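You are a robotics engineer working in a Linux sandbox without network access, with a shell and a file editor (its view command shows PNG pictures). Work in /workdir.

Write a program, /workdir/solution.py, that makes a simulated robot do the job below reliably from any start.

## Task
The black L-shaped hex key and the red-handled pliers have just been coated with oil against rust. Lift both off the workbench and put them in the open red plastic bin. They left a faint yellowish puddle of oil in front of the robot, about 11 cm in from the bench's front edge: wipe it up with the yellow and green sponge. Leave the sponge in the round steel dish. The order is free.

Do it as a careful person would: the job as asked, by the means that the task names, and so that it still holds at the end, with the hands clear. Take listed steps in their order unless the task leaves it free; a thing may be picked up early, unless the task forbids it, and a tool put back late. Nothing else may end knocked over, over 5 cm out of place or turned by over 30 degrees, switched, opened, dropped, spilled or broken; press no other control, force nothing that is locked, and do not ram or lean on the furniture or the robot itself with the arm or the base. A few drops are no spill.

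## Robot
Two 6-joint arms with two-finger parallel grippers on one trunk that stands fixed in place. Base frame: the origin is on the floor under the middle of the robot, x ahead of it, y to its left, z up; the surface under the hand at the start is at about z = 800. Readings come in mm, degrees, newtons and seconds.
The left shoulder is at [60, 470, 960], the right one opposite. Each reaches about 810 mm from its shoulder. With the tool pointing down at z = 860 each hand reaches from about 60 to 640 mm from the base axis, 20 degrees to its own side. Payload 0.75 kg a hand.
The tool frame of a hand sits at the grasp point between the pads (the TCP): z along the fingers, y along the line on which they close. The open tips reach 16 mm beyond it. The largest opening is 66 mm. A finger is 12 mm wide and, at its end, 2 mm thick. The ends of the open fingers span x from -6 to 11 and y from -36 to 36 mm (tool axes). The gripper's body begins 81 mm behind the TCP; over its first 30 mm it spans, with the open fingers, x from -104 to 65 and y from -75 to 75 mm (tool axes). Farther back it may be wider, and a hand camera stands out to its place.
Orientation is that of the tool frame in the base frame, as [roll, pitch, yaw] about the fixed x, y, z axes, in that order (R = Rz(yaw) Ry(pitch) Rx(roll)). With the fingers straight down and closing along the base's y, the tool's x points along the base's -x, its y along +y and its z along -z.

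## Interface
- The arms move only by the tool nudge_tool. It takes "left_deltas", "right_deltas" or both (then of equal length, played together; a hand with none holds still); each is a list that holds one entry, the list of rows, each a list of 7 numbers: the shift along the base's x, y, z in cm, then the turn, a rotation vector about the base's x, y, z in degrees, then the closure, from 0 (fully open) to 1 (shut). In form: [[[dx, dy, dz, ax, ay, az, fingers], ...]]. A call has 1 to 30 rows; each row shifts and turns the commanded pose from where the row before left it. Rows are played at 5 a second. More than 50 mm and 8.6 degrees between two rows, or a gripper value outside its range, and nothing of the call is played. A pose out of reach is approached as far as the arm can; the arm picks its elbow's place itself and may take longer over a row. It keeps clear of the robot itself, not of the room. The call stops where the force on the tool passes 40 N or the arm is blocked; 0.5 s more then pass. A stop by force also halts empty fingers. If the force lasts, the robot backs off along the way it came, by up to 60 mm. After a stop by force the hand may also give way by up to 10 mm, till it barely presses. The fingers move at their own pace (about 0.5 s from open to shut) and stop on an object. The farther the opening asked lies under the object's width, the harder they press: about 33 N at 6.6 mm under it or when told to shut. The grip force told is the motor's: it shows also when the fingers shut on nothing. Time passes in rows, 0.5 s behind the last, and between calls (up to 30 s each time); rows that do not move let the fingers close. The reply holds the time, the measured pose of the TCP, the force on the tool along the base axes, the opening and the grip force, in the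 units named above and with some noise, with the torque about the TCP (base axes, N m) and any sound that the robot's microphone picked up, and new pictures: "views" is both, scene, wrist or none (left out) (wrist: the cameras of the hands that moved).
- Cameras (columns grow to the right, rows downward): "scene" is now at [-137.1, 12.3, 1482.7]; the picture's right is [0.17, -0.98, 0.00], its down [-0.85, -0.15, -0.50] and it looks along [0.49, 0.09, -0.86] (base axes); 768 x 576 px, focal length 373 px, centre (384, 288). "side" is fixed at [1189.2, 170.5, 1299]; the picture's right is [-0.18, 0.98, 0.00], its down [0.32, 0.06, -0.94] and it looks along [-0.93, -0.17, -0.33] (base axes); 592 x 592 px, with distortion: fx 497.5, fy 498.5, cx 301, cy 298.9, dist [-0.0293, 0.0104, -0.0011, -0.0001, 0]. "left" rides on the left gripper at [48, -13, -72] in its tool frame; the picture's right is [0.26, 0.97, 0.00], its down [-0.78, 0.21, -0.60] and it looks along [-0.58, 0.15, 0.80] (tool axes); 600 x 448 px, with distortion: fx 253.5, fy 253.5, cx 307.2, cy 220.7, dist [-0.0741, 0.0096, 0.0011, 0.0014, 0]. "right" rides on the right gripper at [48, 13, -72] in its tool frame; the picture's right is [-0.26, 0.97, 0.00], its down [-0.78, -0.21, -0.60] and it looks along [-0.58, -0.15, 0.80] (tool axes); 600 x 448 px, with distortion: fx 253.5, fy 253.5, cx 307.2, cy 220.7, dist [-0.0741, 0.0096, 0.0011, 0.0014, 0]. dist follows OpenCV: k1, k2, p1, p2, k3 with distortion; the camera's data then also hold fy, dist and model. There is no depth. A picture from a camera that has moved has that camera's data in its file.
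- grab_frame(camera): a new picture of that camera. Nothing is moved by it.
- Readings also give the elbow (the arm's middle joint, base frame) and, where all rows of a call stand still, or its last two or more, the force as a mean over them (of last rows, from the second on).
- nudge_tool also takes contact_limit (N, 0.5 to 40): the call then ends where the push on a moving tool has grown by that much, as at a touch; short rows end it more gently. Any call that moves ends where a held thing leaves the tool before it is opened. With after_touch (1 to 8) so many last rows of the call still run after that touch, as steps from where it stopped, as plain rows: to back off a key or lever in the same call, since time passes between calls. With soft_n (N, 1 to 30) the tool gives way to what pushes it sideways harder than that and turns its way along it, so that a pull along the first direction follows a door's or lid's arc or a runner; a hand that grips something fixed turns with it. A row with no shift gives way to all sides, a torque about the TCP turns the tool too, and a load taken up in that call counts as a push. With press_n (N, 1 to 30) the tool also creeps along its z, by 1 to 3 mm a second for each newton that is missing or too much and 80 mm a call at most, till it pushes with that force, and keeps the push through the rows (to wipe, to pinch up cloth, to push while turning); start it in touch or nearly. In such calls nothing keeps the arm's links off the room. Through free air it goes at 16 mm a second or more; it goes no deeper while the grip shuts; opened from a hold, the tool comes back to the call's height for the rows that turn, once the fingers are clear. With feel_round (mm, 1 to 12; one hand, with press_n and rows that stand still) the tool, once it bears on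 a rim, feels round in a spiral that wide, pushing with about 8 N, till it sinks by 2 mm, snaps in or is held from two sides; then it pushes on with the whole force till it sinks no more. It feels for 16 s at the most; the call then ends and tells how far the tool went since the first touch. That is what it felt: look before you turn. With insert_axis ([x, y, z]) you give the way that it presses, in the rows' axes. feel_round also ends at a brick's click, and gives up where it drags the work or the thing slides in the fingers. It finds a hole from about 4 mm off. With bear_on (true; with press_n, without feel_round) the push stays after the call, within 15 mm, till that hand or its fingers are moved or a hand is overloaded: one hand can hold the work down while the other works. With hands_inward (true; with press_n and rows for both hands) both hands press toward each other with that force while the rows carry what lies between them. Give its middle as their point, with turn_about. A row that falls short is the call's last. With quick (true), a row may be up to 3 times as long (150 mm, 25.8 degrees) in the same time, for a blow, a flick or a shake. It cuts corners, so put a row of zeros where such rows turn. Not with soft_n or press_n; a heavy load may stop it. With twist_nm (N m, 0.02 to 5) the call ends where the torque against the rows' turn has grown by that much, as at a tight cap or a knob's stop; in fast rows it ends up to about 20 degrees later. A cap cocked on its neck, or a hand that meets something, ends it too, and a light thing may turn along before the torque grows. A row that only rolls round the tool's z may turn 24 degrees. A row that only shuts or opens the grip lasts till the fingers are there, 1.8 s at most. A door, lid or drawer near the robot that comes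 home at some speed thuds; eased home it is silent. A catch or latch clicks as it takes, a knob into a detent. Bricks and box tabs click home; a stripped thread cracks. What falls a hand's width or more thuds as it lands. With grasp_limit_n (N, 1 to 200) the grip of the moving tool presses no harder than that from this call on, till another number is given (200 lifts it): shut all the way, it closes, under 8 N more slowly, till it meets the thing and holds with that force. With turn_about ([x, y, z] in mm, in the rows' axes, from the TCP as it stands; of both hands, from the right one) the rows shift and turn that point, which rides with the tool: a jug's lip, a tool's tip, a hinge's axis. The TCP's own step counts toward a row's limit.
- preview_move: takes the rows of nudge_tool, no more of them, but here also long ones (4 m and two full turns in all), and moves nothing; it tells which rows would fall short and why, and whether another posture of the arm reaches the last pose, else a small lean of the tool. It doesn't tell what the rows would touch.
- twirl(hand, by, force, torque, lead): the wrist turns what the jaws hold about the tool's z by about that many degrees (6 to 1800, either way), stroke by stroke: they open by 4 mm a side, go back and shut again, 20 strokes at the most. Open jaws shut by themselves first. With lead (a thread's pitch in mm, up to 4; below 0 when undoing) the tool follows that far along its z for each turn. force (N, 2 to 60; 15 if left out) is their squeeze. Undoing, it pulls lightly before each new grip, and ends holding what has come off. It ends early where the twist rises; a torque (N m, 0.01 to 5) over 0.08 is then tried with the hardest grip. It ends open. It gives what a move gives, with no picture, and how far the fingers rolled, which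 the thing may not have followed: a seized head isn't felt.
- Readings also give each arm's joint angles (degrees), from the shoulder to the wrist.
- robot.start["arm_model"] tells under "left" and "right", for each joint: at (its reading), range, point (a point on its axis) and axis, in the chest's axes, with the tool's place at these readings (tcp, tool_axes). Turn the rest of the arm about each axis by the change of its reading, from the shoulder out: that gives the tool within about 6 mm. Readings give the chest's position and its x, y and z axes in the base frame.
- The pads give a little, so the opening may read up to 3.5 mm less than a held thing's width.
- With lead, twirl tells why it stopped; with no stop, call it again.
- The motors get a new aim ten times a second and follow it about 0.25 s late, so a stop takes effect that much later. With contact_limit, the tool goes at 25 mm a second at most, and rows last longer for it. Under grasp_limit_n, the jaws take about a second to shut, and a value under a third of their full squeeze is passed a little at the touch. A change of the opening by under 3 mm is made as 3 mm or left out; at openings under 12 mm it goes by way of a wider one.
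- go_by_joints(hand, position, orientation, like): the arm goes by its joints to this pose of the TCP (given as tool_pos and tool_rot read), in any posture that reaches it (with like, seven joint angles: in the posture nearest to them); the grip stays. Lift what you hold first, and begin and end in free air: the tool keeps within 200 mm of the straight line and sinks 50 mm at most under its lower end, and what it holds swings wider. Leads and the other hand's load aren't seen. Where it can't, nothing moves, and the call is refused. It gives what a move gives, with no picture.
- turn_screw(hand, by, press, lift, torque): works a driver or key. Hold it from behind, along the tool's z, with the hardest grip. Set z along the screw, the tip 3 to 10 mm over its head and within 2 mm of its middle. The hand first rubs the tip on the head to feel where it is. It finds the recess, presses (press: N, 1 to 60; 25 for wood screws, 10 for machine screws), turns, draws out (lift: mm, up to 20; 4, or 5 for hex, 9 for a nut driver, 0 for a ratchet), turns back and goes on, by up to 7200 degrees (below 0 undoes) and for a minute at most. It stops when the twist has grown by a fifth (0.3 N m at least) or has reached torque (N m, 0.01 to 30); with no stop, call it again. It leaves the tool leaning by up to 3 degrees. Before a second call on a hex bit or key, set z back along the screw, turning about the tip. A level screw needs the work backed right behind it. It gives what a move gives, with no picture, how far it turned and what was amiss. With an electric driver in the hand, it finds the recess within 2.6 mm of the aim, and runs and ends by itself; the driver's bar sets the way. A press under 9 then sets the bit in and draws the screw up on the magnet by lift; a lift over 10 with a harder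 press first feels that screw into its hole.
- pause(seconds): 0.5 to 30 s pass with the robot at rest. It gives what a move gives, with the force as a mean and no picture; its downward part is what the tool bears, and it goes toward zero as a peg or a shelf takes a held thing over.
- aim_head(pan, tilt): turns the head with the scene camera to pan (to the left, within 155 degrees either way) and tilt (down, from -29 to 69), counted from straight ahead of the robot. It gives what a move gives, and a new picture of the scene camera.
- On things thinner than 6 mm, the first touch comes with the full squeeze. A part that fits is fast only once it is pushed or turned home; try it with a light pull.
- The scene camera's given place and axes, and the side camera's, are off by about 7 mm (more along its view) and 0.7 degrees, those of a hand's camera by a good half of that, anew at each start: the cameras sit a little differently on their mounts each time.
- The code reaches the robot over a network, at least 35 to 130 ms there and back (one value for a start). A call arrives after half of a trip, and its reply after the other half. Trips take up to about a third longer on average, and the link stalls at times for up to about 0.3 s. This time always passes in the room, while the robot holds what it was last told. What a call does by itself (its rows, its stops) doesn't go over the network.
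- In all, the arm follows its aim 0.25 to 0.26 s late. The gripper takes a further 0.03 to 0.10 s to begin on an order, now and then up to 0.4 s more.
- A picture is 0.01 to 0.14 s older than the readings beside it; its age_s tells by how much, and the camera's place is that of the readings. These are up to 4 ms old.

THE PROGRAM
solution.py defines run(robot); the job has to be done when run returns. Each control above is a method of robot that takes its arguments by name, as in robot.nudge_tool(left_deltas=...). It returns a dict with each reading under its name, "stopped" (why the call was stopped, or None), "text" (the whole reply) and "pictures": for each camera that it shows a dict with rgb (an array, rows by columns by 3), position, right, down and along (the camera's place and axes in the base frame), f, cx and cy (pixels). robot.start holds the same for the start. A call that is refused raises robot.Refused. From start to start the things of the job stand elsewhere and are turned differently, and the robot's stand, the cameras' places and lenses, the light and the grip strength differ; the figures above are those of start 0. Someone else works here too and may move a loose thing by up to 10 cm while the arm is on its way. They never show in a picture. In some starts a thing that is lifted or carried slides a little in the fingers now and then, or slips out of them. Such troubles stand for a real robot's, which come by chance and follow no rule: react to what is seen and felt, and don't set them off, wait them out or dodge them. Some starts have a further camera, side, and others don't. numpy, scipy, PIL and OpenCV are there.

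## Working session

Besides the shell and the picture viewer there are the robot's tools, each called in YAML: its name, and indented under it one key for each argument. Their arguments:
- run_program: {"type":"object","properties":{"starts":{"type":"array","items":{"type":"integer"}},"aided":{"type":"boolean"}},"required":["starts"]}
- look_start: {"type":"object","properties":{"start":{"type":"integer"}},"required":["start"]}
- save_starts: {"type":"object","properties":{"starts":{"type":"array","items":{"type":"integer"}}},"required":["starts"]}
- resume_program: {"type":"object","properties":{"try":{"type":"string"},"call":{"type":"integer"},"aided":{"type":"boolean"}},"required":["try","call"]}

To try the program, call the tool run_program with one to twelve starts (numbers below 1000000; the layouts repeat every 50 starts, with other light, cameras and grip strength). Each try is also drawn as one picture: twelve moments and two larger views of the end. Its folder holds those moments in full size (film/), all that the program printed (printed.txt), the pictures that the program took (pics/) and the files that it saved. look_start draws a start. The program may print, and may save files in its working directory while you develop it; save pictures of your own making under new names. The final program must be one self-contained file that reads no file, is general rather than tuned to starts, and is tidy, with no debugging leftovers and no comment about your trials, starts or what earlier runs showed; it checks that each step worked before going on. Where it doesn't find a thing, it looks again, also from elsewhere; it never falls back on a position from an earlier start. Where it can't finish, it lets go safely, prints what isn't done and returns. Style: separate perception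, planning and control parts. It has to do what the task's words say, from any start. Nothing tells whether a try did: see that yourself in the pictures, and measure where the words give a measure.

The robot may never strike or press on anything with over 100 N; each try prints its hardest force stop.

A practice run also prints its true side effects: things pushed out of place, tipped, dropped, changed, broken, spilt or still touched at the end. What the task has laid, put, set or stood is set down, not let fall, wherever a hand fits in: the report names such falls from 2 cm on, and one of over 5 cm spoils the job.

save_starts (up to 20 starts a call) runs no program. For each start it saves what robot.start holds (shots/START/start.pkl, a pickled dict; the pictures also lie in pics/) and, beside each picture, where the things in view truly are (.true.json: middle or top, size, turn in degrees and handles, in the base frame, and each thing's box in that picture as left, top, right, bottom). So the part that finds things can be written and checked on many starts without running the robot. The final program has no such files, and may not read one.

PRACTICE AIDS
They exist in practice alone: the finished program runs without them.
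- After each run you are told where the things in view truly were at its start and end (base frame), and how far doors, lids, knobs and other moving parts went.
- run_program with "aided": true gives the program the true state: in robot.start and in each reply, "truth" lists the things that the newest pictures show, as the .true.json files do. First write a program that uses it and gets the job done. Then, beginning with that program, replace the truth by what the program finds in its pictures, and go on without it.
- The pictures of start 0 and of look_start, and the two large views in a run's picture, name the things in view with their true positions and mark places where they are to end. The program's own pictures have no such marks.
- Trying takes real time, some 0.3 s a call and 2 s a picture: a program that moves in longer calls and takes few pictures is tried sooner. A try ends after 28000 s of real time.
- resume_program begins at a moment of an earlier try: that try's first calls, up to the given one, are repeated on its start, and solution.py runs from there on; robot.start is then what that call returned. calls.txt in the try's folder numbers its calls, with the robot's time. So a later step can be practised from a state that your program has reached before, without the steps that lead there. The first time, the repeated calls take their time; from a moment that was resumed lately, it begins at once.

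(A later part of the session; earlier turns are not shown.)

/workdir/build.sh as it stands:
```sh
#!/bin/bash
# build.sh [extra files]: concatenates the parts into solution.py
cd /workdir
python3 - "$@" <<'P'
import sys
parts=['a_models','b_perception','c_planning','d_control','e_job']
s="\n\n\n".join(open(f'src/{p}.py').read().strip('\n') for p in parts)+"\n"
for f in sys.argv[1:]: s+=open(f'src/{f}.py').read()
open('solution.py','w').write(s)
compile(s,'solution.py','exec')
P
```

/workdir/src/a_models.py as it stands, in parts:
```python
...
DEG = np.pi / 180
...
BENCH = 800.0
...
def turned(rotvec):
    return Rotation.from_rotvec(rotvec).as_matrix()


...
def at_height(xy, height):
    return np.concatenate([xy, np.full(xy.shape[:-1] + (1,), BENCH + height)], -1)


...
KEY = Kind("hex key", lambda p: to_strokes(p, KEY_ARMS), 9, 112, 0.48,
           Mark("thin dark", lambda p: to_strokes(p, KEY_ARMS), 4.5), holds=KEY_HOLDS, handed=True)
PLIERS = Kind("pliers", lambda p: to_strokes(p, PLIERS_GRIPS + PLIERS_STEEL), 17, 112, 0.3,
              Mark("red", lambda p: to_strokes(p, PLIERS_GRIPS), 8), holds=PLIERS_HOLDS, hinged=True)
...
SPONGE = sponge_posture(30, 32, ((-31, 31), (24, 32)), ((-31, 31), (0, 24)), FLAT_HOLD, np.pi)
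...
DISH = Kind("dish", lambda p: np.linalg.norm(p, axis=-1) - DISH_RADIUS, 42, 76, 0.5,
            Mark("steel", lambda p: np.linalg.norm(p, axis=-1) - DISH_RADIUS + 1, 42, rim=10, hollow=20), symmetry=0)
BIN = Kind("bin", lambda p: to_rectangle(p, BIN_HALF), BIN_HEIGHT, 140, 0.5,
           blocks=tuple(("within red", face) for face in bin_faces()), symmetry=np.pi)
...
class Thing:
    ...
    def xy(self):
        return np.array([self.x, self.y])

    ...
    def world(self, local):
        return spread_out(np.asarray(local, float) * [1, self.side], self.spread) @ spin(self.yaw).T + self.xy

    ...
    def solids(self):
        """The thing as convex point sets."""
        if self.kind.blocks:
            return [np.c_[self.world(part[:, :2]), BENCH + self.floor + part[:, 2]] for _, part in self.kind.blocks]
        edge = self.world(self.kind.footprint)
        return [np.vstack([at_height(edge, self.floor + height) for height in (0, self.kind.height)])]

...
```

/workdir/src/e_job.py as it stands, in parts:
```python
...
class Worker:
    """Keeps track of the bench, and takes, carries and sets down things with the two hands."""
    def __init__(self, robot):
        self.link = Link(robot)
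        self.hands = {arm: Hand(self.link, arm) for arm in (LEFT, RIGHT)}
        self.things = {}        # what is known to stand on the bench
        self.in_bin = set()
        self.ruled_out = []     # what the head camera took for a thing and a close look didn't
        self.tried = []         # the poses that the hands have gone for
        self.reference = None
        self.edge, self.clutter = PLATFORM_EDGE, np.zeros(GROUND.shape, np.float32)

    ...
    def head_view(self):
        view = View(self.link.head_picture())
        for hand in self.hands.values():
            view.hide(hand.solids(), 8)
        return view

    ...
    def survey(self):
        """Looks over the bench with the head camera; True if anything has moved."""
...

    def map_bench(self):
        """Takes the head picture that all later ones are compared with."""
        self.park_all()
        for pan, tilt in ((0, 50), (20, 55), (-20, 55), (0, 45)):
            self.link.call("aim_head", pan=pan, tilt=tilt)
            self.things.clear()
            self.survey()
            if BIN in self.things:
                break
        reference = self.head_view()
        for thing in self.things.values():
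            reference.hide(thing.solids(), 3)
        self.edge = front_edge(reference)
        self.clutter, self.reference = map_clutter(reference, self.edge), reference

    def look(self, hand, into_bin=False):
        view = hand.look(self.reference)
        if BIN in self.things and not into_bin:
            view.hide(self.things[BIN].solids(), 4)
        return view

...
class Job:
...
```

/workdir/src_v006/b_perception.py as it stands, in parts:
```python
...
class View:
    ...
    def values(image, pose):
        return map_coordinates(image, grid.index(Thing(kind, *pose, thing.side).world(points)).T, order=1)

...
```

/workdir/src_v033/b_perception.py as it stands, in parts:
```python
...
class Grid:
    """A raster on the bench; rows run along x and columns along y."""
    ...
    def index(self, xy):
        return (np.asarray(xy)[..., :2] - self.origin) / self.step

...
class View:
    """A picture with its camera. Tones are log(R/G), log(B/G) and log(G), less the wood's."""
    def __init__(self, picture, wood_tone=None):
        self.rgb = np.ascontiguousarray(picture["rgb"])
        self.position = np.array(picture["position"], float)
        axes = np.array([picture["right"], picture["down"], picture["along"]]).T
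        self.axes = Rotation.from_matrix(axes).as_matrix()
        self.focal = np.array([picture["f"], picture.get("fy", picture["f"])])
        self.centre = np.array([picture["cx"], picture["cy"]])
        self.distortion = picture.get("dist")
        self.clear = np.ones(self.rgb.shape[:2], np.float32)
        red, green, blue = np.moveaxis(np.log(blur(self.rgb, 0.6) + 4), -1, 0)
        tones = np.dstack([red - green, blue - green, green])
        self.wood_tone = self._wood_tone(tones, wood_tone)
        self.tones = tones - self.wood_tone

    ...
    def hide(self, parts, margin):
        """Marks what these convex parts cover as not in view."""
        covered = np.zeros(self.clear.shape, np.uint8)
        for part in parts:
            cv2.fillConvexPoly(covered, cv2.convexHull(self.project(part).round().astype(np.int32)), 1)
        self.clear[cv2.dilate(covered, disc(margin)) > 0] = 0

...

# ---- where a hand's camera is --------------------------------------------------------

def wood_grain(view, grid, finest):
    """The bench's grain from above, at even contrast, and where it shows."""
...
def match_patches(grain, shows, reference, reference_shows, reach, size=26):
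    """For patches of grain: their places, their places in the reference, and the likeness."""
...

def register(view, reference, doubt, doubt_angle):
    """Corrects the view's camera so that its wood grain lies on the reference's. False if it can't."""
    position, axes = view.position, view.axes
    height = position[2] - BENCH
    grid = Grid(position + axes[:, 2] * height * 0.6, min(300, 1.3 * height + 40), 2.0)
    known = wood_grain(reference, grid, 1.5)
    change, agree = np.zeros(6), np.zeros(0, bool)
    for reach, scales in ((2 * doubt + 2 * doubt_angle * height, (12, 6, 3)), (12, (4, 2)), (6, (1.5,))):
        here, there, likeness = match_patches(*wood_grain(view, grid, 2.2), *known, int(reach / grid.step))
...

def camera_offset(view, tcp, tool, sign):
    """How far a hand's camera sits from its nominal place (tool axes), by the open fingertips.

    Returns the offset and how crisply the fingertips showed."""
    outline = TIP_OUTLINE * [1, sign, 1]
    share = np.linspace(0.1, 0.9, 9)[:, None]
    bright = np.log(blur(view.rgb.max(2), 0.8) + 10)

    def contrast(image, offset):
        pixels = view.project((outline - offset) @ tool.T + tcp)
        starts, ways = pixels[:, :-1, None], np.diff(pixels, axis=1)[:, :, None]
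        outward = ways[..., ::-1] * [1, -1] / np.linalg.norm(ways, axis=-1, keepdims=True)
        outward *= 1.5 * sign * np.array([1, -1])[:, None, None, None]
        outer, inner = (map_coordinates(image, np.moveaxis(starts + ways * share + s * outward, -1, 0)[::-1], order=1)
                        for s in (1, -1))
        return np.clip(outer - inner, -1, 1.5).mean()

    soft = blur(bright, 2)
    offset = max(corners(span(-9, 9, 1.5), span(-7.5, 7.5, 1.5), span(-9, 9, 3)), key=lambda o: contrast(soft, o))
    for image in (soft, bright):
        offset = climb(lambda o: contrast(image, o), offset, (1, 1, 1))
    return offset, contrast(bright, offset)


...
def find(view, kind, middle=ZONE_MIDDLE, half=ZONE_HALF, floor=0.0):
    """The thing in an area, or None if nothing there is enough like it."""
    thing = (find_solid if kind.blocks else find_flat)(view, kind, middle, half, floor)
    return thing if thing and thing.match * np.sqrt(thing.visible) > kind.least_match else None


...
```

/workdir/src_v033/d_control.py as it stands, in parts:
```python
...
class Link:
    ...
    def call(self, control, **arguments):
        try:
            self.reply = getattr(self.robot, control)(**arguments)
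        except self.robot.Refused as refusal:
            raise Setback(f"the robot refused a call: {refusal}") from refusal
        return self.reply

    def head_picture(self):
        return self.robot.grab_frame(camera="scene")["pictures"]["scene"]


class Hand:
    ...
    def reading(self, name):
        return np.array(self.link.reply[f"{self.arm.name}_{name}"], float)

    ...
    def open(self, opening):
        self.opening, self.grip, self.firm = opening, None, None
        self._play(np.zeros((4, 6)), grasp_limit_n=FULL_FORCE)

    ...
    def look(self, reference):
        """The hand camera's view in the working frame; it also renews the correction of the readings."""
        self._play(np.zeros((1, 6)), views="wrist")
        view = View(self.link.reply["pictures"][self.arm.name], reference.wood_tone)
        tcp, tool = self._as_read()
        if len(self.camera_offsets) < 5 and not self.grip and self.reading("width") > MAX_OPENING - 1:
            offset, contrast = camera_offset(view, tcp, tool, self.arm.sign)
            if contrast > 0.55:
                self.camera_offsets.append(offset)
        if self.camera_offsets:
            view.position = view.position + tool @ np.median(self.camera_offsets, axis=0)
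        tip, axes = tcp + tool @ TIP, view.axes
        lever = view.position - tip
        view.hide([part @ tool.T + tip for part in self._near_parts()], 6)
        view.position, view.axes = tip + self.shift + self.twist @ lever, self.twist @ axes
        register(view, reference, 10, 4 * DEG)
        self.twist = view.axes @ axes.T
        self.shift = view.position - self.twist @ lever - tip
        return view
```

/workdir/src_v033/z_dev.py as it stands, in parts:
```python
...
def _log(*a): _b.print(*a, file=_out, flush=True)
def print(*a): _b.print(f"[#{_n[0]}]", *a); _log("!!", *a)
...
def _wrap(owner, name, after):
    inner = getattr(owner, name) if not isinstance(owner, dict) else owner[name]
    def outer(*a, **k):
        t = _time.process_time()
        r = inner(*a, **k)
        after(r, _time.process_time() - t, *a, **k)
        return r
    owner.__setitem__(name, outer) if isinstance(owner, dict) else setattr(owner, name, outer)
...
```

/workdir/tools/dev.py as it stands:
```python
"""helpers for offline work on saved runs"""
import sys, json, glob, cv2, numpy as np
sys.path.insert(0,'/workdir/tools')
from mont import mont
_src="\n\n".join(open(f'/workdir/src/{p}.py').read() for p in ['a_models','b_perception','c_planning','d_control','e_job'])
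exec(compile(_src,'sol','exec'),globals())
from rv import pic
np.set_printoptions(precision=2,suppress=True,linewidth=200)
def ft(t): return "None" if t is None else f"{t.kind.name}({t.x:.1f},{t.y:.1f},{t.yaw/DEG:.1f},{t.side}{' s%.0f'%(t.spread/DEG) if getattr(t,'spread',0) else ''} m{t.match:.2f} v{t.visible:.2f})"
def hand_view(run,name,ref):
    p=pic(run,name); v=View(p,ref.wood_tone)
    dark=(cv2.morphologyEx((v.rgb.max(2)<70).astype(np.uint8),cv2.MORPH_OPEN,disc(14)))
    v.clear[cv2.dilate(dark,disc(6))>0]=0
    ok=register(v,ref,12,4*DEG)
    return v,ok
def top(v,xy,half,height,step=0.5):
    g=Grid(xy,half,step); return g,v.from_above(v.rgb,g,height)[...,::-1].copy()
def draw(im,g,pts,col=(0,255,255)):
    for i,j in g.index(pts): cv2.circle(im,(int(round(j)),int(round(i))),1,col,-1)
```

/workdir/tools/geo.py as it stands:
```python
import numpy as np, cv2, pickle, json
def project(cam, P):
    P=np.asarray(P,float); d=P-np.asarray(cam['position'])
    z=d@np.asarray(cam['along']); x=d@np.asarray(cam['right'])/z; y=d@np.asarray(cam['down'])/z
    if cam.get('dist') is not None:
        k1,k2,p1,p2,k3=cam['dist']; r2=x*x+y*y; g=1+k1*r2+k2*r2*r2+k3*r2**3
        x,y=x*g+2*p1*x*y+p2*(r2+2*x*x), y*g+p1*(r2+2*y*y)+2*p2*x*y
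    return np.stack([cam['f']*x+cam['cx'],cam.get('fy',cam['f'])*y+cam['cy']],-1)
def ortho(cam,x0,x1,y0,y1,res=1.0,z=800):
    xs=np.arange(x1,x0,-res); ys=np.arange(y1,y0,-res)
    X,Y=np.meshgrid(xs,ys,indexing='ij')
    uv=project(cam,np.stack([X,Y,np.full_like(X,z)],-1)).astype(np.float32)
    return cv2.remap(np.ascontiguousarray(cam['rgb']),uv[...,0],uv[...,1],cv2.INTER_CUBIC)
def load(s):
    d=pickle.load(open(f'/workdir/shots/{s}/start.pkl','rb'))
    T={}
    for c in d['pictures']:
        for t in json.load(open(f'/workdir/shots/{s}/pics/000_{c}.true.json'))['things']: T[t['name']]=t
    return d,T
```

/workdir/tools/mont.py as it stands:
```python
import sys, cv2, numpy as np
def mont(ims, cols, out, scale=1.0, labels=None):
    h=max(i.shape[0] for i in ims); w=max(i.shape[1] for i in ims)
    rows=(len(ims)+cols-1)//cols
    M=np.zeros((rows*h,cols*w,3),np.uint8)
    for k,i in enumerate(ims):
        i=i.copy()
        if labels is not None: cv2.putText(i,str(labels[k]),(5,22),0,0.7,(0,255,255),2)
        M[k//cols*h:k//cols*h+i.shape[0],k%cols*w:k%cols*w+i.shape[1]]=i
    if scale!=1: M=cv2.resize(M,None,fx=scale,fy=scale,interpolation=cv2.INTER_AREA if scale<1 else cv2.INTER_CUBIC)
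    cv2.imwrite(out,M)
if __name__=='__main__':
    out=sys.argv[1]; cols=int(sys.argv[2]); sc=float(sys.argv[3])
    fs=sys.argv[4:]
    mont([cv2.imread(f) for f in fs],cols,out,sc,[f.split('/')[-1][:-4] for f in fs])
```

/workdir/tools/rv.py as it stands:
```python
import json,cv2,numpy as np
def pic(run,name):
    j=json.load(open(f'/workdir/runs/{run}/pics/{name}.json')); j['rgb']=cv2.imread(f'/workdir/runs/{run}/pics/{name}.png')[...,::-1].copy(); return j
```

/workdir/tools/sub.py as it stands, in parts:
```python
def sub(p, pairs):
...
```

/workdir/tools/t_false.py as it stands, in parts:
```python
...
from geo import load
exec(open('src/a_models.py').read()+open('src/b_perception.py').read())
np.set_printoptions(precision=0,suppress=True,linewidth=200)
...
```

```bash
cd /workdir && cat > tools/t_cal.py <<'E'
import sys,time,pickle
sys.path.insert(0,'/workdir/tools')
from dev import *
from geo import load
class Fake:
    def __init__(s,d): s.start=d; s.Refused=Exception
    def nudge_tool(s,**k): return dict(s.start,stopped=None)
    def grab_frame(s,camera): return s.start
def on_bench(view, points, change):
    start, ways = view.position + change[:3], (at_height(points, 0) - view.position) @ turned(change[3:]).T
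    return start[:2] + ways[:, :2] * ((BENCH - start[2]) / ways[:, 2:])
def mount_error(reference, looks, SH=6, SP=8):
    pairs=[]
    for view, shift in looks:
        height = view.position[2] - BENCH
        grid = Grid(view.position + view.axes[:, 2] * height * 0.6, min(300, 1.3 * height + 40), 2.0)
        here, there, like = match_patches(*wood_grain(view, grid, 2.2), *wood_grain(reference, grid, 1.5), 4)
        pairs.append((view, shift, grid.xy(here), grid.xy(there), like))
    def residuals(x):
        out=[x[:3]/SP, x[3:6]/(0.7*DEG)]
        for (view,shift,here,there,like),c in zip(pairs,x[6:].reshape(-1,6)):
            miss=on_bench(view,here,c)-on_bench(reference,there,x[:6])
            sq=(miss*miss).sum(1)+1e-9
            out+=[(miss*(2*like*np.sqrt(np.log1p(sq/1.0)/sq))[:,None]).ravel(),(shift+c[:3])/SH]
        return np.concatenate(out)
    x=least_squares(residuals,np.zeros(6+6*len(looks)),method='lm',x_scale=[5,5,5,.03,.03,.03]*(1+len(looks))).x
    return x[:6],[len(p[2]) for p in pairs]
def errs(v,T,things):
    o=[]
    for k,n,loc in ((KEY,'hex key',(53,16.5)),(PLIERS,'pliers',(-17,-7)),(SPONGE,'sponge',(0,0)),(DISH,'steel parts dish',(0,0)),(BIN,'parts bin',(0,0))):
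        f=find(v,k); o.append(f.world(loc)-T[n]['centre'][:2] if f else (np.nan,np.nan))
    return np.array(o)
A=[];B=[]
for s in map(int,sys.argv[1:]):
    d,T=load(s); w=Worker(Fake(d)); ref=w.head_view(); w.survey(); e0=errs(w.head_view(),T,w.things)
    for t in w.things.values(): ref.hide(t.solids(),3)
    w.reference=ref; looks=[]
    for h in w.hands.values():
        v=w.look(h)
        if np.abs(h.shift).sum()>0: looks.append((v,h.shift))
    t=time.time(); e,n=mount_error(ref,looks) if looks else (np.zeros(6),0); t=time.time()-t
    v=w.head_view(); v.position=v.position+e[:3]; v.axes=turned(e[3:])@v.axes
    v.clear[:]=1
    for h in w.hands.values(): v.hide(h.solids(),8)
    e1=errs(v,T,w.things); A.append(e0);B.append(e1)
    print(s,n,'e',e[:3].round(),(e[3:]/DEG).round(1),'| before key',e0[0].round(),'dish',e0[3].round(),'bin',e0[4].round(),'| after',e1[0].round(),e1[3].round(),e1[4].round(),f'{t:.1f}s',flush=True)
print('std before',np.nanstd(A,0).round(1).tolist(),'\nafter',np.nanstd(B,0).round(1).tolist(),'\nmean',np.nanmean(B,0).round(1).tolist())
E
timeout 570 python3 tools/t_cal.py $(seq 0 19)
```

```text
0 [147, 174] e [  9.  -3. -12.] [ 0.4  0.5 -0.1] | before key [ 7. -4.] dish [ 4. -6.] bin [8. 1.] | after [-3. -5.] [-8.  1.] [ 1. -4.] 0.2s
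1 [140, 136] e [ 10.  -3. -19.] [0.2 0.2 0.1] | before key [2. 1.] dish [ 3. -4.] bin [1. 3.] | after [-9. -2.] [-7.  3.] [-6. -0.] 0.2s
2 [125, 175] e [-5. -1. -8.] [-0.2 -0.1 -0.1] | before key [11.  9.] dish [ 9. 15.] bin [11.  7.] | after [1. 4.] [-1. 13.] [2. 0.] 0.2s
3 [208, 110] e [  5.  -1. -13.] [-0.1  0.5 -0.2] | before key [10.  2.] dish [nan nan] bin [8. 5.] | after [-10.  -2.] [-11.   1.] [-4. -2.] 0.2s
4 [118, 179] e [  4.   0. -22.] [-0.2  0.1  0.1] | before key [13. -5.] dish [ 11. -13.] bin [12.  0.] | after [-6. -7.] [-6. -2.] [-4. -7.] 0.2s
5 [167, 166] e [ 3. -5. -4.] [ 0.2  0.  -0.3] | before key [-12.   6.] dish [-9. 11.] bin [-3. -0.] | after [-12.   0.] [-11.   7.] [ 1. -6.] 0.2s
6 [73, 172] e [ 3.  3. -8.] [ 0.4 -0.6  0. ] | before key [-19.  -8.] dish [-17.  -5.] bin [ -7. -14.] | after [-8.  0.] [-9.  4.] [ 1. -6.] 0.2s
7 [111, 189] e [ 2.  0. -9.] [0.1 0.3 0.1] | before key [  7. -13.] dish [ -1. -11.] bin [ 12. -10.] | after [ -5. -12.] [-12.  -2.] [ 8. -5.] 0.2s
8 [157, 140] e [  9.  -4. -16.] [-0.5 -0.2 -0.3] | before key [-4.  9.] dish [-4.  6.] bin [-3. 13.] | after [-5. -5.] [-4. -3.] [-1. -5.] 0.2s
9 [146, 159] e [  0.  -1. -16.] [-0.6  0.8  0.1] | before key [20.  3.] dish [17. -2.] bin [17. 10.] | after [-14.  -6.] [-11.   0.] [-7. -9.] 0.2s
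10 [97, 120] e [-2.  1. -7.] [-0.2  0.1 -0.1] | before key [3. 4.] dish [4. 7.] bin [4. 2.] | after [-8. -0.] [-6.  7.] [-3. -3.] 0.2s
11 [202, 158] e [  5.   3. -13.] [-0.7 -0.2 -0.4] | before key [-5. 15.] dish [-5. 14.] bin [-1. 16.] | after [-8.  4.] [-6.  9.] [-2.  3.] 0.2s
12 [117, 151] e [  7.  -1. -14.] [ 0.1 -0.5 -0.1] | before key [-17.   2.] dish [-12.  -1.] bin [-12.   1.] | after [nan nan] [-7.  3.] [-5. -1.] 0.2s
13 [79, 176] e [ 4. -1. -8.] [-0.1 -0.1 -0.2] | before key [-5.  3.] dish [-2.  2.] bin [-3.  3.] | after [-5. -1.] [-3.  2.] [-3. -3.] 0.2s
14 [136, 151] e [  8.  -1. -16.] [-0.   0.3 -0.2] | before key [7. 1.] dish [ 5. -4.] bin [5. 5.] | after [-6. -4.] [-6. -3.] [-2. -7.] 0.2s
15 [165, 171] e [  8.   3. -11.] [-0.2  0.1  0.2] | before key [-1. -1.] dish [ 0. -2.] bin [-1.  1.] | after [-5. -0.] [-3.  4.] [-4. -2.] 0.2s
16 [98, 127] e [6. 1. 4.] [-0.5 -0.2 -0.1] | before key [-17.  -1.] dish [-23.  12.] bin [-13.   1.] | after [-4. -6.] [-8.  4.] [-2. -2.] 0.2s
17 [77, 105] e [  5.   1. -15.] [-0.5 -0.5  0.2] | before key [nan nan] dish [-7. -0.] bin [5. 7.] | after [ 2. -1.] [-2. -0.] [4. 0.] 0.1s
18 [89, 126] e [ 4. -5. -6.] [ 0.4  0.  -0.1] | before key [-6.  3.] dish [-2.  3.] bin [-4.  2.] | after [nan nan] [-7.  6.] [-2. -3.] 0.2s
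19 [160, 188] e [  7.   2. -21.] [ 0.2 -0.3  0.2] | before key [ 4. -6.] dish [  2. -14.] bin [6. 1.] | after [-2.  0.] [-4.  4.] [4. 3.] 0.2s
std before [[10.5, 6.4], [9.5, 5.9], [7.4, 6.8], [9.4, 8.4], [8.0, 6.5]] 
after [[4.0, 3.9], [2.7, 3.0], [3.3, 3.5], [3.1, 4.0], [3.6, 3.2]] 
mean [[-6.0, -2.4], [-3.4, 0.5], [-2.2, 1.5], [-6.7, 2.9], [-1.2, -2.9]]
```

```bash
cd /workdir && sed -i 's/SH=6, SP=8/SH=np.array([7,7,20]), SP=7/' tools/t_cal.py && sed -i "s/return x\[:6\],\[len(p\[2\]) for p in pairs\]/return x[:6],[(p[1]+c[:3]).round().tolist() for p,c in zip(pairs,x[6:].reshape(-1,6))]/" tools/t_cal.py && timeout 570 python3 tools/t_cal.py $(seq 0 29) | sed 's/| before.*| after/|/'
```

```text
0 [[-4.0, -3.0, -9.0], [-5.0, 6.0, -6.0]] e [  9.  -3. -15.] [ 0.4  0.5 -0.1] | [-6. -5.] [-11.   3.] [-3. -3.] 0.2s
1 [[2.0, -0.0, -8.0], [-10.0, 3.0, 6.0]] e [  8.  -2. -17.] [0.2 0.2 0.1] | [-9. -2.] [-8.  3.] [-7. -0.] 0.2s
2 [[1.0, -9.0, -14.0], [0.0, 10.0, -10.0]] e [ -1.  -1. -15.] [-0.2 -0.1 -0.1] | [-2.  4.] [-5. 16.] [3. 2.] 0.2s
3 [[-3.0, -2.0, -3.0], [-1.0, 2.0, -4.0]] e [  4.  -1. -13.] [-0.1  0.5 -0.2] | [-11.  -1.] [-12.   2.] [-6. -2.] 0.2s
4 [[-1.0, 2.0, -3.0], [-2.0, -3.0, -3.0]] e [  3.   0. -21.] [-0.2  0.2  0.1] | [-6. -7.] [-6. -3.] [-4. -7.] 0.2s
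5 [[-4.0, 1.0, -19.0], [-2.0, 4.0, -17.0]] e [  7.  -5. -15.] [ 0.2  0.  -0.3] | [-19.   0.] [-18.  11.] [ -0. -11.] 0.2s
6 [[-4.0, -1.0, -9.0], [-1.0, -0.0, -11.0]] e [  5.   2. -13.] [ 0.4 -0.6  0.1] | [-13.  -0.] [-13.   6.] [  1. -10.] 0.2s
7 [[-2.0, -2.0, -11.0], [-3.0, 2.0, -12.0]] e [  4.  -0. -15.] [0.1 0.3 0.1] | [ -8. -13.] [-16.   2.] [ 8. -6.] 0.2s
8 [[-7.0, 0.0, -2.0], [-1.0, 3.0, -7.0]] e [  8.  -3. -17.] [-0.5 -0.2 -0.3] | [-7. -5.] [-6. -1.] [-3. -6.] 0.2s
9 [[1.0, 5.0, -10.0], [-3.0, -4.0, -7.0]] e [  1.  -1. -20.] [-0.6  0.8  0.1] | [-16.  -7.] [-12.   1.] [ -7. -11.] 0.2s
10 [[-2.0, 2.0, -10.0], [2.0, -2.0, -12.0]] e [  0.   0. -14.] [-0.2  0.1 -0. ] | [-11.  -2.] [-9.  9.] [-6. -5.] 0.1s
11 [[-5.0, -7.0, -8.0], [-0.0, 5.0, -7.0]] e [  5.   3. -16.] [-0.7 -0.2 -0.3] | [-11.   5.] [-8. 11.] [-3.  1.] 0.2s
12 [[-4.0, -2.0, -4.0], [-3.0, 3.0, -4.0]] e [  7.  -1. -15.] [ 0.1 -0.5 -0. ] | [-12.   2.] [-9.  3.] [-6. -1.] 0.2s
13 [[-4.0, -5.0, -7.0], [-0.0, 6.0, -6.0]] e [  5.  -1. -12.] [-0.1 -0.1 -0.2] | [-8. -1.] [-6.  4.] [-4. -5.] 0.2s
14 [[-9.0, -2.0, -4.0], [2.0, 3.0, -5.0]] e [  7.  -1. -18.] [-0.   0.3 -0.2] | [-7. -4.] [-8. -2.] [-5. -7.] 0.2s
15 [[-4.0, -11.0, -8.0], [-3.0, 9.0, -7.0]] e [  8.   2. -15.] [-0.2  0.2  0.2] | [-9. -1.] [-6.  5.] [-7. -5.] 0.2s
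16 [[-7.0, -5.0, -16.0], [-2.0, 4.0, -18.0]] e [ 9.  1. -8.] [-0.5 -0.2 -0.1] | [-11.  -8.] [-15.   8.] [-7. -4.] 0.1s
17 [[2.0, 1.0, -2.0], [-5.0, -2.0, 2.0]] e [  3.   1. -13.] [-0.6 -0.5  0.2] | [ 3. -1.] [-2. -2.] [4. 1.] 0.1s
18 [[-1.0, 0.0, -11.0], [-5.0, 5.0, -8.0]] e [  5.  -5. -12.] [ 0.4  0.  -0.2] | [-14.   0.] [-11.   8.] [-0. -8.] 0.2s
19 [[-3.0, -7.0, -3.0], [-3.0, 5.0, -4.0]] e [  6.   2. -21.] [ 0.2 -0.3  0.2] | [-3. -0.] [-5.  3.] [4. 3.] 0.2s
20 [[-5.0, -8.0, -9.0], [-3.0, -1.0, -7.0]] e [  8.   8. -16.] [-0.4  0.3  0.5] | [-12.  -2.] [-10.   5.] [ -2. -13.] 0.2s
21 [[-3.0, -4.0, -14.0], [-3.0, 5.0, -10.0]] e [  6.  -1. -13.] [-0.3  0.8 -0. ] | [-13.  -3.] [-15.   6.] [-7. -8.] 0.2s
22 [[-0.0, -1.0, -10.0], [-7.0, 9.0, -7.0]] e [  7.  -8. -14.] [-0.   0.2 -0.3] | [-11.  -5.] [-13.   4.] [1. 3.] 0.2s
23 [[-5.0, -8.0, -12.0], [-2.0, 7.0, -13.0]] e [  7.   1. -13.] [-0.1 -0.2 -0. ] | [-12.  -5.] [-11.   7.] [  1. -14.] 0.2s
24 [[1.0, -5.0, -8.0], [-4.0, 6.0, -8.0]] e [  4.  -1. -13.] [-0.3  0.6  0.1] | [-7. -6.] [-10.   2.] [-3. -6.] 0.2s
25 [[-9.0, 1.0, -3.0], [2.0, -0.0, -3.0]] e [  7.  -1. -14.] [-0.2  0.4 -0.3] | [-11.   2.] [-11.   7.] [-7.  1.] 0.2s
26 [[-6.0, -3.0, -12.0], [0.0, 3.0, -9.0]] e [  6.  -1. -15.] [-0.7 -0.2 -0.1] | [-14.   6.] [-11.  12.] [-10.  -3.] 0.2s
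27 [[-7.0, -4.0, -8.0], [-3.0, 1.0, -1.0]] e [ 10.   3. -15.] [-0.4 -0.1  0.2] | [-5.  7.] [-5.  8.] [-4.  6.] 0.2s
28 [[-2.0, 5.0, -7.0], [-5.0, 3.0, -5.0]] e [  7.  -8. -19.] [-0.8  0.4 -0.4] | [-9. -6.] [-12.  -0.] [-2. -9.] 0.2s
29 [[-5.0, -10.0, -16.0], [-4.0, 12.0, -15.0]] e [  9.  -2. -10.] [ 0.2  0.5 -0.2] | [-10.   2.] [nan nan] [ -1. -12.] 0.2s
std before [[9.8, 7.3], [8.6, 6.8], [6.7, 7.2], [8.6, 8.7], [7.3, 8.1]] 
after [[4.3, 4.3], [3.1, 3.3], [3.3, 3.9], [3.7, 4.5], [4.0, 5.1]] 
mean [[-9.5, -1.9], [-6.0, 1.2], [-4.4, 3.0], [-9.8, 4.8], [-2.8, -4.6]]
```

```bash
cd /workdir && sed -i 's/SH=np.array(\[7,7,20\]), SP=7/SH=7, SP=7/; s/            sq=(miss\*miss)/            miss=miss\/(1+x[2]\/(reference.position[2]-BENCH))\n            sq=(miss*miss)/' tools/t_cal.py && timeout 570 python3 tools/t_cal.py $(seq 0 29) | sed 's/| before.*| after/|/' | tail -14
```

```text
19 [[-0.0, -5.0, 6.0], [1.0, 2.0, 5.0]] e [-0.  4. -6.] [ 0.2 -0.3  0.2] | [6. 2.] [ 4. -4.] [7. 8.] 0.2s
20 [[-2.0, -5.0, 0.0], [-0.0, -4.0, 2.0]] e [ 2.  9. -0.] [-0.4  0.3  0.5] | [-4. -1.] [-3. -3.] [-0. -3.] 0.2s
21 [[-0.0, -2.0, -5.0], [0.0, 2.0, -1.0]] e [ 0. -0.  4.] [-0.3  0.8 -0. ] | [-5. -1.] [-7.  0.] [-4. -2.] 0.2s
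22 [[2.0, 2.0, -1.0], [-4.0, 5.0, 2.0]] e [ 2. -7.  2.] [-0.   0.2 -0.3] | [-3. -3.] [-4. -2.] [3. 5.] 0.2s
23 [[-2.0, -5.0, -3.0], [2.0, 4.0, -3.0]] e [1. 1. 5.] [-0.1 -0.2 -0. ] | [-3. -2.] [-1.  0.] [ 5. -3.] 0.2s
24 [[3.0, -2.0, -1.0], [-2.0, 2.0, -0.0]] e [-1.  0.  1.] [-0.3  0.6  0.1] | [ 1. -5.] [-3. -4.] [ 2. -2.] 0.2s
25 [[-8.0, 3.0, 3.0], [5.0, -3.0, 3.0]] e [ 4. -0. -3.] [-0.2  0.4 -0.3] | [-5.  4.] [-5.  4.] [-2.  7.] 0.2s
26 [[-4.0, -0.0, -3.0], [4.0, 0.0, -0.0]] e [ 0. -0.  2.] [-0.7 -0.2 -0.1] | [-4.  6.] [-2.  4.] [-3.  5.] 0.2s
27 [[-5.0, -2.0, -0.0], [-0.0, -2.0, 7.0]] e [ 5.  4. -2.] [-0.4 -0.1  0.2] | [3. 7.] [2. 4.] [0. 8.] 0.2s
28 [[-0.0, 8.0, 2.0], [-2.0, -0.0, 3.0]] e [ 2. -8. -3.] [-0.8  0.4 -0.4] | [-2. -4.] [-3. -8.] [-1. -2.] 0.2s
29 [[-2.0, -7.0, -5.0], [-1.0, 9.0, -5.0]] e [ 3. -2.  9.] [ 0.2  0.6 -0.2] | [1. 2.] [nan nan] [ 3. -2.] 0.2s
std before [[9.8, 7.3], [8.6, 6.8], [6.7, 7.2], [8.6, 8.7], [7.3, 8.1]] 
after [[3.7, 3.8], [2.7, 3.1], [3.0, 3.4], [3.3, 4.1], [3.2, 3.7]] 
mean [[-1.4, -0.7], [0.1, 0.1], [-0.2, -1.4], [-2.2, -1.0], [0.7, 0.7]]
```

```bash
cd /workdir && python3 - <<'E'
import sys; sys.path.insert(0,'tools')
from sub import sub
s=open('src/b_perception.py').read()
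a=s.index('def register(view'); b=s.index('def camera_offset(')
new='''def grid_under(view):
    height = view.position[2] - BENCH
    return Grid(view.position + view.axes[:, 2] * height * 0.6, min(300, 1.3 * height + 40), 2.0)


def on_bench(position, rays, change):
    """Where a camera's rays meet the bench once the camera is shifted and turned by the change."""
    start, ways = position + change[:3], rays @ turned(change[3:]).T
    return start[:2] + ways[:, :2] * ((BENCH - start[2]) / ways[:, 2:])


def tempered(misses, likeness, scale):
    """Residuals in which misses far beyond the scale count for little."""
    square = (misses * misses).sum(1) + 1e-9
    return (misses * (2 * likeness * np.sqrt(np.log1p(square / scale ** 2) / square))[:, None]).ravel()


def register(view, reference, doubt, doubt_angle):
    """Corrects the view's camera so that its wood grain lies on the reference's. False if it can't."""
    position, axes, grid = view.position, view.axes, grid_under(view)
    known = wood_grain(reference, grid, 1.5)
    change, agree = np.zeros(6), np.zeros(0, bool)
    widest = 2 * doubt + 2 * doubt_angle * (position[2] - BENCH)
    for reach, scales in ((widest, (12, 6, 3)), (12, (4, 2)), (6, (1.5,))):
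        here, there, likeness = match_patches(*wood_grain(view, grid, 2.2), *known, int(reach / grid.step))
        if len(here) < 10:
            agree = np.zeros(0, bool)
            break
        rays = (at_height(grid.xy(here), 0) - view.position) @ view.axes @ axes.T

        def misses(x):
            return on_bench(position, rays, x) - grid.xy(there)

        def residuals(x, scale):
            return np.r_[tempered(misses(x), likeness, scale), x[:3] / doubt, x[3:] / doubt_angle]

        for scale in scales:
            change = least_squares(residuals, change, args=(scale,), method="lm", max_nfev=200, x_scale=CHANGE_UNITS).x
        view.position, view.axes = position + change[:3], turned(change[3:]) @ axes
        agree = (np.linalg.norm(misses(change), axis=1) < 2.5) & (likeness > 0.55)
    if agree.sum() >= 14 and agree.mean() > 0.55:
        return True
    view.position, view.axes = position, axes
    return False


def mount_error(head, looks):
    """The shift and turn that put the head's camera right.

    Each look is a hand's view registered to the head's, and how far that took the hand from its reading.
    With the head's camera right, the grain has the same shape in both and the hands are where they read."""
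    pairs = []
    for view, shift in looks:
        grid = grid_under(view)
        here, there, likeness = match_patches(*wood_grain(view, grid, 2.2), *wood_grain(head, grid, 1.5), 4)
        pairs.append((view.position, at_height(grid.xy(here), 0) - view.position,
                      at_height(grid.xy(there), 0) - head.position, likeness, shift))

    def residuals(x):
        parts, scale = [x[:3] / 7, x[3:6] / (0.7 * DEG)], 1 + x[2] / (head.position[2] - BENCH)
        for (position, rays, head_rays, likeness, shift), change in zip(pairs, x[6:].reshape(-1, 6)):
            misses = on_bench(position, rays, change) - on_bench(head.position, head_rays, x[:6])
            parts += [tempered(misses / scale, likeness, 1.0), (shift + change[:3]) / 7]
        return np.concatenate(parts)

    units = np.tile(CHANGE_UNITS, 1 + len(pairs))
    return least_squares(residuals, 0 * units, x_scale=units).x[:6]


'''
s=s[:a]+new+s[b:]
open('src/b_perception.py','w').write(s)
sub('src/b_perception.py',[
('''# ---- where a hand's camera is --------------------------------------------------------

''','''# ---- where the cameras are -----------------------------------------------------------

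CHANGE_UNITS = (5, 5, 5, 0.03, 0.03, 0.03)    # like amounts of a camera's shift and of its turn


'''),
('''        self.distortion = picture.get("dist")
''','''        self.distortion = picture.get("dist")
        self.registered = False
'''),
])
sub('src/d_control.py',[('''        register(view, reference, 10, 4 * DEG)
''','''        view.registered = register(view, reference, 10, 4 * DEG)
''')])
sub('src/e_job.py',[
('''        self.reference = None
''','''        self.head_error, self.reference = np.zeros(6), None
'''),
('''        view = View(self.link.head_picture())
        for hand''','''        view = View(self.link.head_picture())
        view.position, view.axes = view.position + self.head_error[:3], turned(self.head_error[3:]) @ view.axes
        for hand'''),
('''    def map_bench(self):
''','''    def aim_head(self, pan, tilt):
        """Turns the head, and finds with the hands' cameras how far its camera's given place is off."""
        self.link.call("aim_head", pan=pan, tilt=tilt)
        self.head_error = np.zeros(6)
        head = self.head_view()
        looks = [(hand.look(head), hand.shift) for hand in self.hands.values()]
        self.head_error = mount_error(head, [(view, shift) for view, shift in looks if view.registered])
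        for hand in self.hands.values():
            hand.shift = np.zeros(3)

    def map_bench(self):
'''),
('''            self.link.call("aim_head", pan=pan, tilt=tilt)
            self.things.clear()''','''            self.aim_head(pan, tilt)
            self.things.clear()'''),
])
E
cat >> src/z_dev.py <<'E'
_wrap(globals(), "mount_error", lambda r, dt, h, looks: _log(f"  MOUNT {r[:3]} {r[3:] / DEG} from {len(looks)} {dt:.1f}s"))
E
cat > src/z_cal.py <<'E'


def run(robot):
    job = Job(robot); w = job.worker
    w.map_bench()
    T = {t["name"]: t for t in robot.grab_frame(camera="scene")["truth"]}
    o = ""
    for k, n, loc in ((KEY, 'hex key', (53, 16.5)), (PLIERS, 'pliers', (-17, -7)), (SPONGE, 'sponge', (0, 0)), (DISH, 'steel parts dish', (0, 0)), (BIN, 'parts bin', (0, 0))):
        if k in w.things and n in T: o += f"{(w.things[k].world(loc) - T[n]['centre'][:2]).round()} m{w.things[k].match:.2f} "
    _log("ERR", o)
E
./build.sh z_dev z_cal; grep -n "survey #4" tools/*.py
```

```text
tools/t_moves.py:10:        s=re.search(r'survey #4 moved=True (.*)',L); e=re.search(r'edge ([\d.]+)',L)
```

run_program:
  starts: [203,122,75,62,28,118]
  aided: true

```text
start 203: the program ran to its end; ended at 11 s after 9 calls; force stops 0; side effects: sponge was laid on the spill, not wiped over it; picture: runs/037_start203/film.png
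truly, at the start (base frame, mm): hex key middle [547.0, -36.0, 805.0], turned 121.0 degrees; parts bin middle [372.0, 80.0, 862.0], turned 1.0 degrees; pliers middle [451.0, -138.0, 808.0], turned 0.0 degrees; sponge middle [400.0, -342.0, 816.0]; steel parts dish middle [540.0, -300.0, 821.0], turned -90.0 degrees; right washer wheel middle [686.0, 386.0, 953.0], turned to 0.0 degrees (shut 0.0, open 360.0)
truly, at the end (base frame, mm): hex key middle [547.0, -36.0, 805.0], turned 121.0 degrees; parts bin middle [372.0, 80.0, 862.0], turned 1.0 degrees; pliers middle [451.0, -138.0, 808.0], turned 0.0 degrees; sponge middle [400.0, -342.0, 816.0]; steel parts dish middle [540.0, -300.0, 821.0], turned -90.0 degrees; right washer wheel middle [686.0, 386.0, 953.0], turned to 0.0 degrees (shut 0.0, open 360.0)
truly, parts that move: right washer wheel turns from 0 (shut) to 360 (open) degrees: 0 at the start, 0 to 0 on the way, 0 at the end

start 122: the program ran to its end; ended at 13 s after 9 calls; force stops 0; side effects: sponge was laid on the spill, not wiped over it; picture: runs/037_start122/film.png
truly, at the start (base frame, mm): hex key middle [479.0, -14.0, 805.0], turned -176.0 degrees; parts bin middle [315.0, 304.0, 862.0], turned -1.0 degrees; pliers middle [399.0, -66.0, 808.0], turned -83.0 degrees; sponge middle [269.0, -243.0, 816.0]; steel parts dish middle [552.0, -313.0, 821.0], turned 89.0 degrees; new pump inlet nut middle [611.0, -107.0, 937.0], turned to -0.0 degrees (shut 0.0, open 360.0)
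truly, at the end (base frame, mm): hex key middle [479.0, -14.0, 805.0], turned -176.0 degrees; parts bin middle [315.0, 304.0, 862.0], turned -1.0 degrees; pliers middle [399.0, -66.0, 808.0], turned -83.0 degrees; sponge middle [269.0, -243.0, 816.0]; steel parts dish middle [552.0, -313.0, 821.0], turned 89.0 degrees; right washer wheel middle [636.0, 436.0, 953.0], turned to 0.0 degrees (shut 0.0, open 360.0)
truly, parts that move: new pump inlet nut turns from 0 (shut) to 360 (open) degrees: -0 at the start, -0 to -0 on the way, -0 at the end; right washer wheel turns from 0 (shut) to 360 (open) degrees: 0 at the start, 0 to 0 on the way, 0 at the end

start 75: the program ran to its end; ended at 13 s after 9 calls; force stops 0; side effects: sponge was laid on the spill, not wiped over it; picture: runs/037_start75/film.png
truly, at the start (base frame, mm): hex key middle [525.0, 41.0, 805.0], turned -173.0 degrees; parts bin middle [426.0, 263.0, 862.0], turned 54.0 degrees; pliers middle [501.0, -88.0, 808.0], turned 0.0 degrees; sponge middle [399.0, -292.0, 816.0]; steel parts dish middle [564.0, -292.0, 821.0], turned -171.0 degrees; new pump inlet nut middle [711.0, -107.0, 937.0], turned to -0.0 degrees (shut 0.0, open 360.0)
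truly, at the end (base frame, mm): hex key middle [525.0, 41.0, 805.0], turned -173.0 degrees; parts bin middle [426.0, 263.0, 862.0], turned 54.0 degrees; pliers middle [501.0, -88.0, 808.0], turned 0.0 degrees; sponge middle [399.0, -292.0, 816.0]; steel parts dish middle [564.0, -292.0, 821.0], turned -171.0 degrees
truly, parts that move: new pump inlet nut turns from 0 (shut) to 360 (open) degrees: -0 at the start, -0 to -0 on the way, -0 at the end

start 62: the program ran to its end; ended at 12 s after 9 calls; force stops 0; side effects: sponge was laid on the spill, not wiped over it; picture: runs/037_start62/film.png
truly, at the start (base frame, mm): hex key middle [509.0, 100.0, 805.0], turned 64.0 degrees; parts bin middle [300.0, 151.0, 862.0], turned 6.0 degrees; pliers middle [406.0, -78.0, 808.0], turned -173.0 degrees; sponge middle [345.0, -206.0, 816.0]; steel parts dish middle [490.0, -250.0, 821.0], turned -90.0 degrees; new pump inlet nut middle [611.0, -107.0, 937.0], turned to -0.0 degrees (shut 0.0, open 360.0)
truly, at the end (base frame, mm): hex key middle [509.0, 100.0, 805.0], turned 64.0 degrees; parts bin middle [300.0, 151.0, 862.0], turned 6.0 degrees; pliers middle [406.0, -78.0, 808.0], turned -173.0 degrees; sponge middle [345.0, -206.0, 816.0]; steel parts dish middle [490.0, -250.0, 821.0], turned -90.0 degrees; right washer wheel middle [635.0, 437.0, 953.0], turned to 0.0 degrees (shut 0.0, open 360.0)
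truly, parts that move: new pump inlet nut turns from 0 (shut) to 360 (open) degrees: -0 at the start, -0 to -0 on the way, -0 at the end; right washer wheel turns from 0 (shut) to 360 (open) degrees: 0 at the start, 0 to 0 on the way, 0 at the end

start 28: the program ran to its end; ended at 12 s after 9 calls; force stops 0; side effects: sponge was laid on the spill, not wiped over it; picture: runs/037_start28/film.png
truly, at the start (base frame, mm): hex key middle [469.0, 92.0, 805.0], turned -46.0 degrees; parts bin middle [333.0, 285.0, 862.0], turned -101.0 degrees; pliers middle [401.0, -38.0, 808.0], turned 0.0 degrees; sponge middle [255.0, -142.0, 816.0]; steel parts dish middle [469.0, -300.0, 821.0], turned 170.0 degrees; new pump inlet nut middle [611.0, -57.0, 937.0], turned to -0.0 degrees (shut 0.0, open 360.0)
truly, at the end (base frame, mm): hex key middle [469.0, 92.0, 805.0], turned -46.0 degrees; parts bin middle [333.0, 285.0, 862.0], turned -101.0 degrees; pliers middle [401.0, -38.0, 808.0], turned 0.0 degrees; sponge middle [255.0, -142.0, 816.0]; steel parts dish middle [469.0, -300.0, 821.0], turned 170.0 degrees; right washer wheel middle [635.0, 487.0, 953.0], turned to 0.0 degrees (shut 0.0, open 360.0)
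truly, parts that move: new pump inlet nut turns from 0 (shut) to 360 (open) degrees: -0 at the start, -0 to -0 on the way, -0 at the end; right washer wheel turns from 0 (shut) to 360 (open) degrees: 0 at the start, 0 to 0 on the way, 0 at the end

start 118: the program ran to its end; ended at 12 s after 9 calls; force stops 0; side effects: sponge was laid on the spill, not wiped over it; picture: runs/037_start118/film.png
truly, at the start (base frame, mm): hex key middle [567.0, 48.0, 805.0], turned 119.0 degrees; parts bin middle [370.0, 237.0, 862.0], turned -123.0 degrees; pliers middle [451.0, -138.0, 808.0], turned 0.0 degrees; sponge middle [337.0, -322.0, 816.0]; steel parts dish middle [540.0, -300.0, 821.0], turned -90.0 degrees; new pump inlet nut middle [661.0, -157.0, 937.0], turned to -0.0 degrees (shut 0.0, open 360.0)
truly, at the end (base frame, mm): hex key middle [567.0, 48.0, 805.0], turned 119.0 degrees; parts bin middle [370.0, 237.0, 862.0], turned -123.0 degrees; pliers middle [451.0, -138.0, 808.0], turned 0.0 degrees; sponge middle [337.0, -322.0, 816.0]; steel parts dish middle [540.0, -300.0, 821.0], turned -90.0 degrees; right washer wheel middle [685.0, 387.0, 953.0], turned to 0.0 degrees (shut 0.0, open 360.0)
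truly, parts that move: new pump inlet nut turns from 0 (shut) to 360 (open) degrees: -0 at the start, -0 to -0 on the way, -0 at the end; right washer wheel turns from 0 (shut) to 360 (open) degrees: 0 at the start, 0 to 0 on the way, 0 at the end
```

```bash
cd /workdir && for d in runs/037*; do echo $d; grep "look\|MOUNT\|ERR\|!!" $d/log.txt | sed 's/pose.*offs//' | cut -c1-170; done
```

```text
runs/037_start118
  look left ok=True shift [9.9 2.9 4.6] twist [ 2.7 -1.3  2.4]  [array([-1.1, -0.3,  0.2])]
  look right ok=True shift [  6.8 -15.8  10.6] twist [ 0.5 -0.3 -3.4]  [array([2.8, 0.1, 1.6])]
  MOUNT [-0.8  0.7 -7.3] [0.3 0.4 0.3] from 2 0.2s
ERR [ 0. -1.] m0.85 [ 2. -2.] m0.72 [ 1. -5.] m0.78 [ 1. -5.] m0.79 [ 1. -0.] m0.90 
runs/037_start122
  look left ok=True shift [14.8  0.1  1.9] twist [ 0.6 -0.7  3.2]  [array([-5.4, -1.1, -2.2])]
  look right ok=True shift [22.2 -4.3  9.5] twist [ 2.8 -1.3  1.2]  [array([ 6.6,  2.6, -3.4])]
  MOUNT [-4.4  1.8 -3.2] [ 0.   1.  -0.2] from 2 0.2s
ERR [ 2. -4.] m0.81 [ 5. -4.] m0.56 [ 5. -6.] m0.81 [ 6. -4.] m0.78 [ 0. -0.] m0.90 
runs/037_start203
  look left ok=True shift [16.9 20.4 10.8] twist [ 2.3 -1.5  0.3]  [array([ 5.9, -0.8, -1.3])]
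  look right ok=True shift [8.  2.2 3.7] twist [-1.7 -1.8 -0.6]  [array([ 0.3,  2. , -1.9])]
  MOUNT [-2.5 -3.4 -9. ] [-0.6  0.5  0. ] from 2 0.2s
ERR [-2. -1.] m0.76 [-1.  1.] m0.73 [-4. -1.] m0.83 [-4. -2.] m0.82 [1. 1.] m0.93 
runs/037_start28
  look left ok=True shift [ 2.4 27.   9.8] twist [ 1.3  2.4 -4.3]  [array([ 3. ,  1.4, -6.7])]
  look right ok=True shift [ 1.2 11.2  1.4] twist [-0.2 -2.4  0. ]  [array([-0.6, -1.2,  2.8])]
  MOUNT [ 2.9 -5.2 -5.3] [-0.7  0.3 -0.5] from 2 0.2s
ERR [-1. -2.] m0.85 [-1. -0.] m0.75 [-3. -2.] m0.85 [-3. -4.] m0.80 [0. 1.] m0.94 
runs/037_start62
  look left ok=True shift [-3.6 -4.1 -0.6] twist [ 2.6 -0.9 -0.4]  [array([2.7, 3.1, 4.3])]
  look right ok=True shift [ -4.2 -16.5   4.6] twist [-1.9 -1.3  4.7]  [array([ 6.3,  1. , -3.7])]
  MOUNT [-0.3  3.  -4.9] [ 0.4 -0.7  0.2] from 2 0.2s
ERR [-1. -0.] m0.71 [ 2. -2.] m0.73 [ 1. -4.] m0.80 [-0. -5.] m0.75 [ 1. -1.] m0.94 
runs/037_start75
  look left ok=True shift [ 6.5 -4.9 -0.7] twist [-2.8 -1.2  0.8]  [array([ 5.3,  1.4, -4.9])]
  look right ok=True shift [11.1 -3.3 -6.7] twist [-3.5  0.5 -1.5]  [array([-4.4,  0.6,  6.8])]
  MOUNT [-1.3 10.2  1.1] [-0.9  1.  -0. ] from 2 0.1s
ERR [-11.  -2.] m0.73 [-6.  2.] m0.71 [-4.  2.] m0.83 [-7.  2.] m0.82 [-7. -4.] m0.88 
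```

```bash
cd /workdir && sed -i "s/survey #4 moved=True/survey #[47] moved=True/" tools/t_moves.py && cp -r src src_v037 && ./build.sh z_dev
```

```text
(no output)
```

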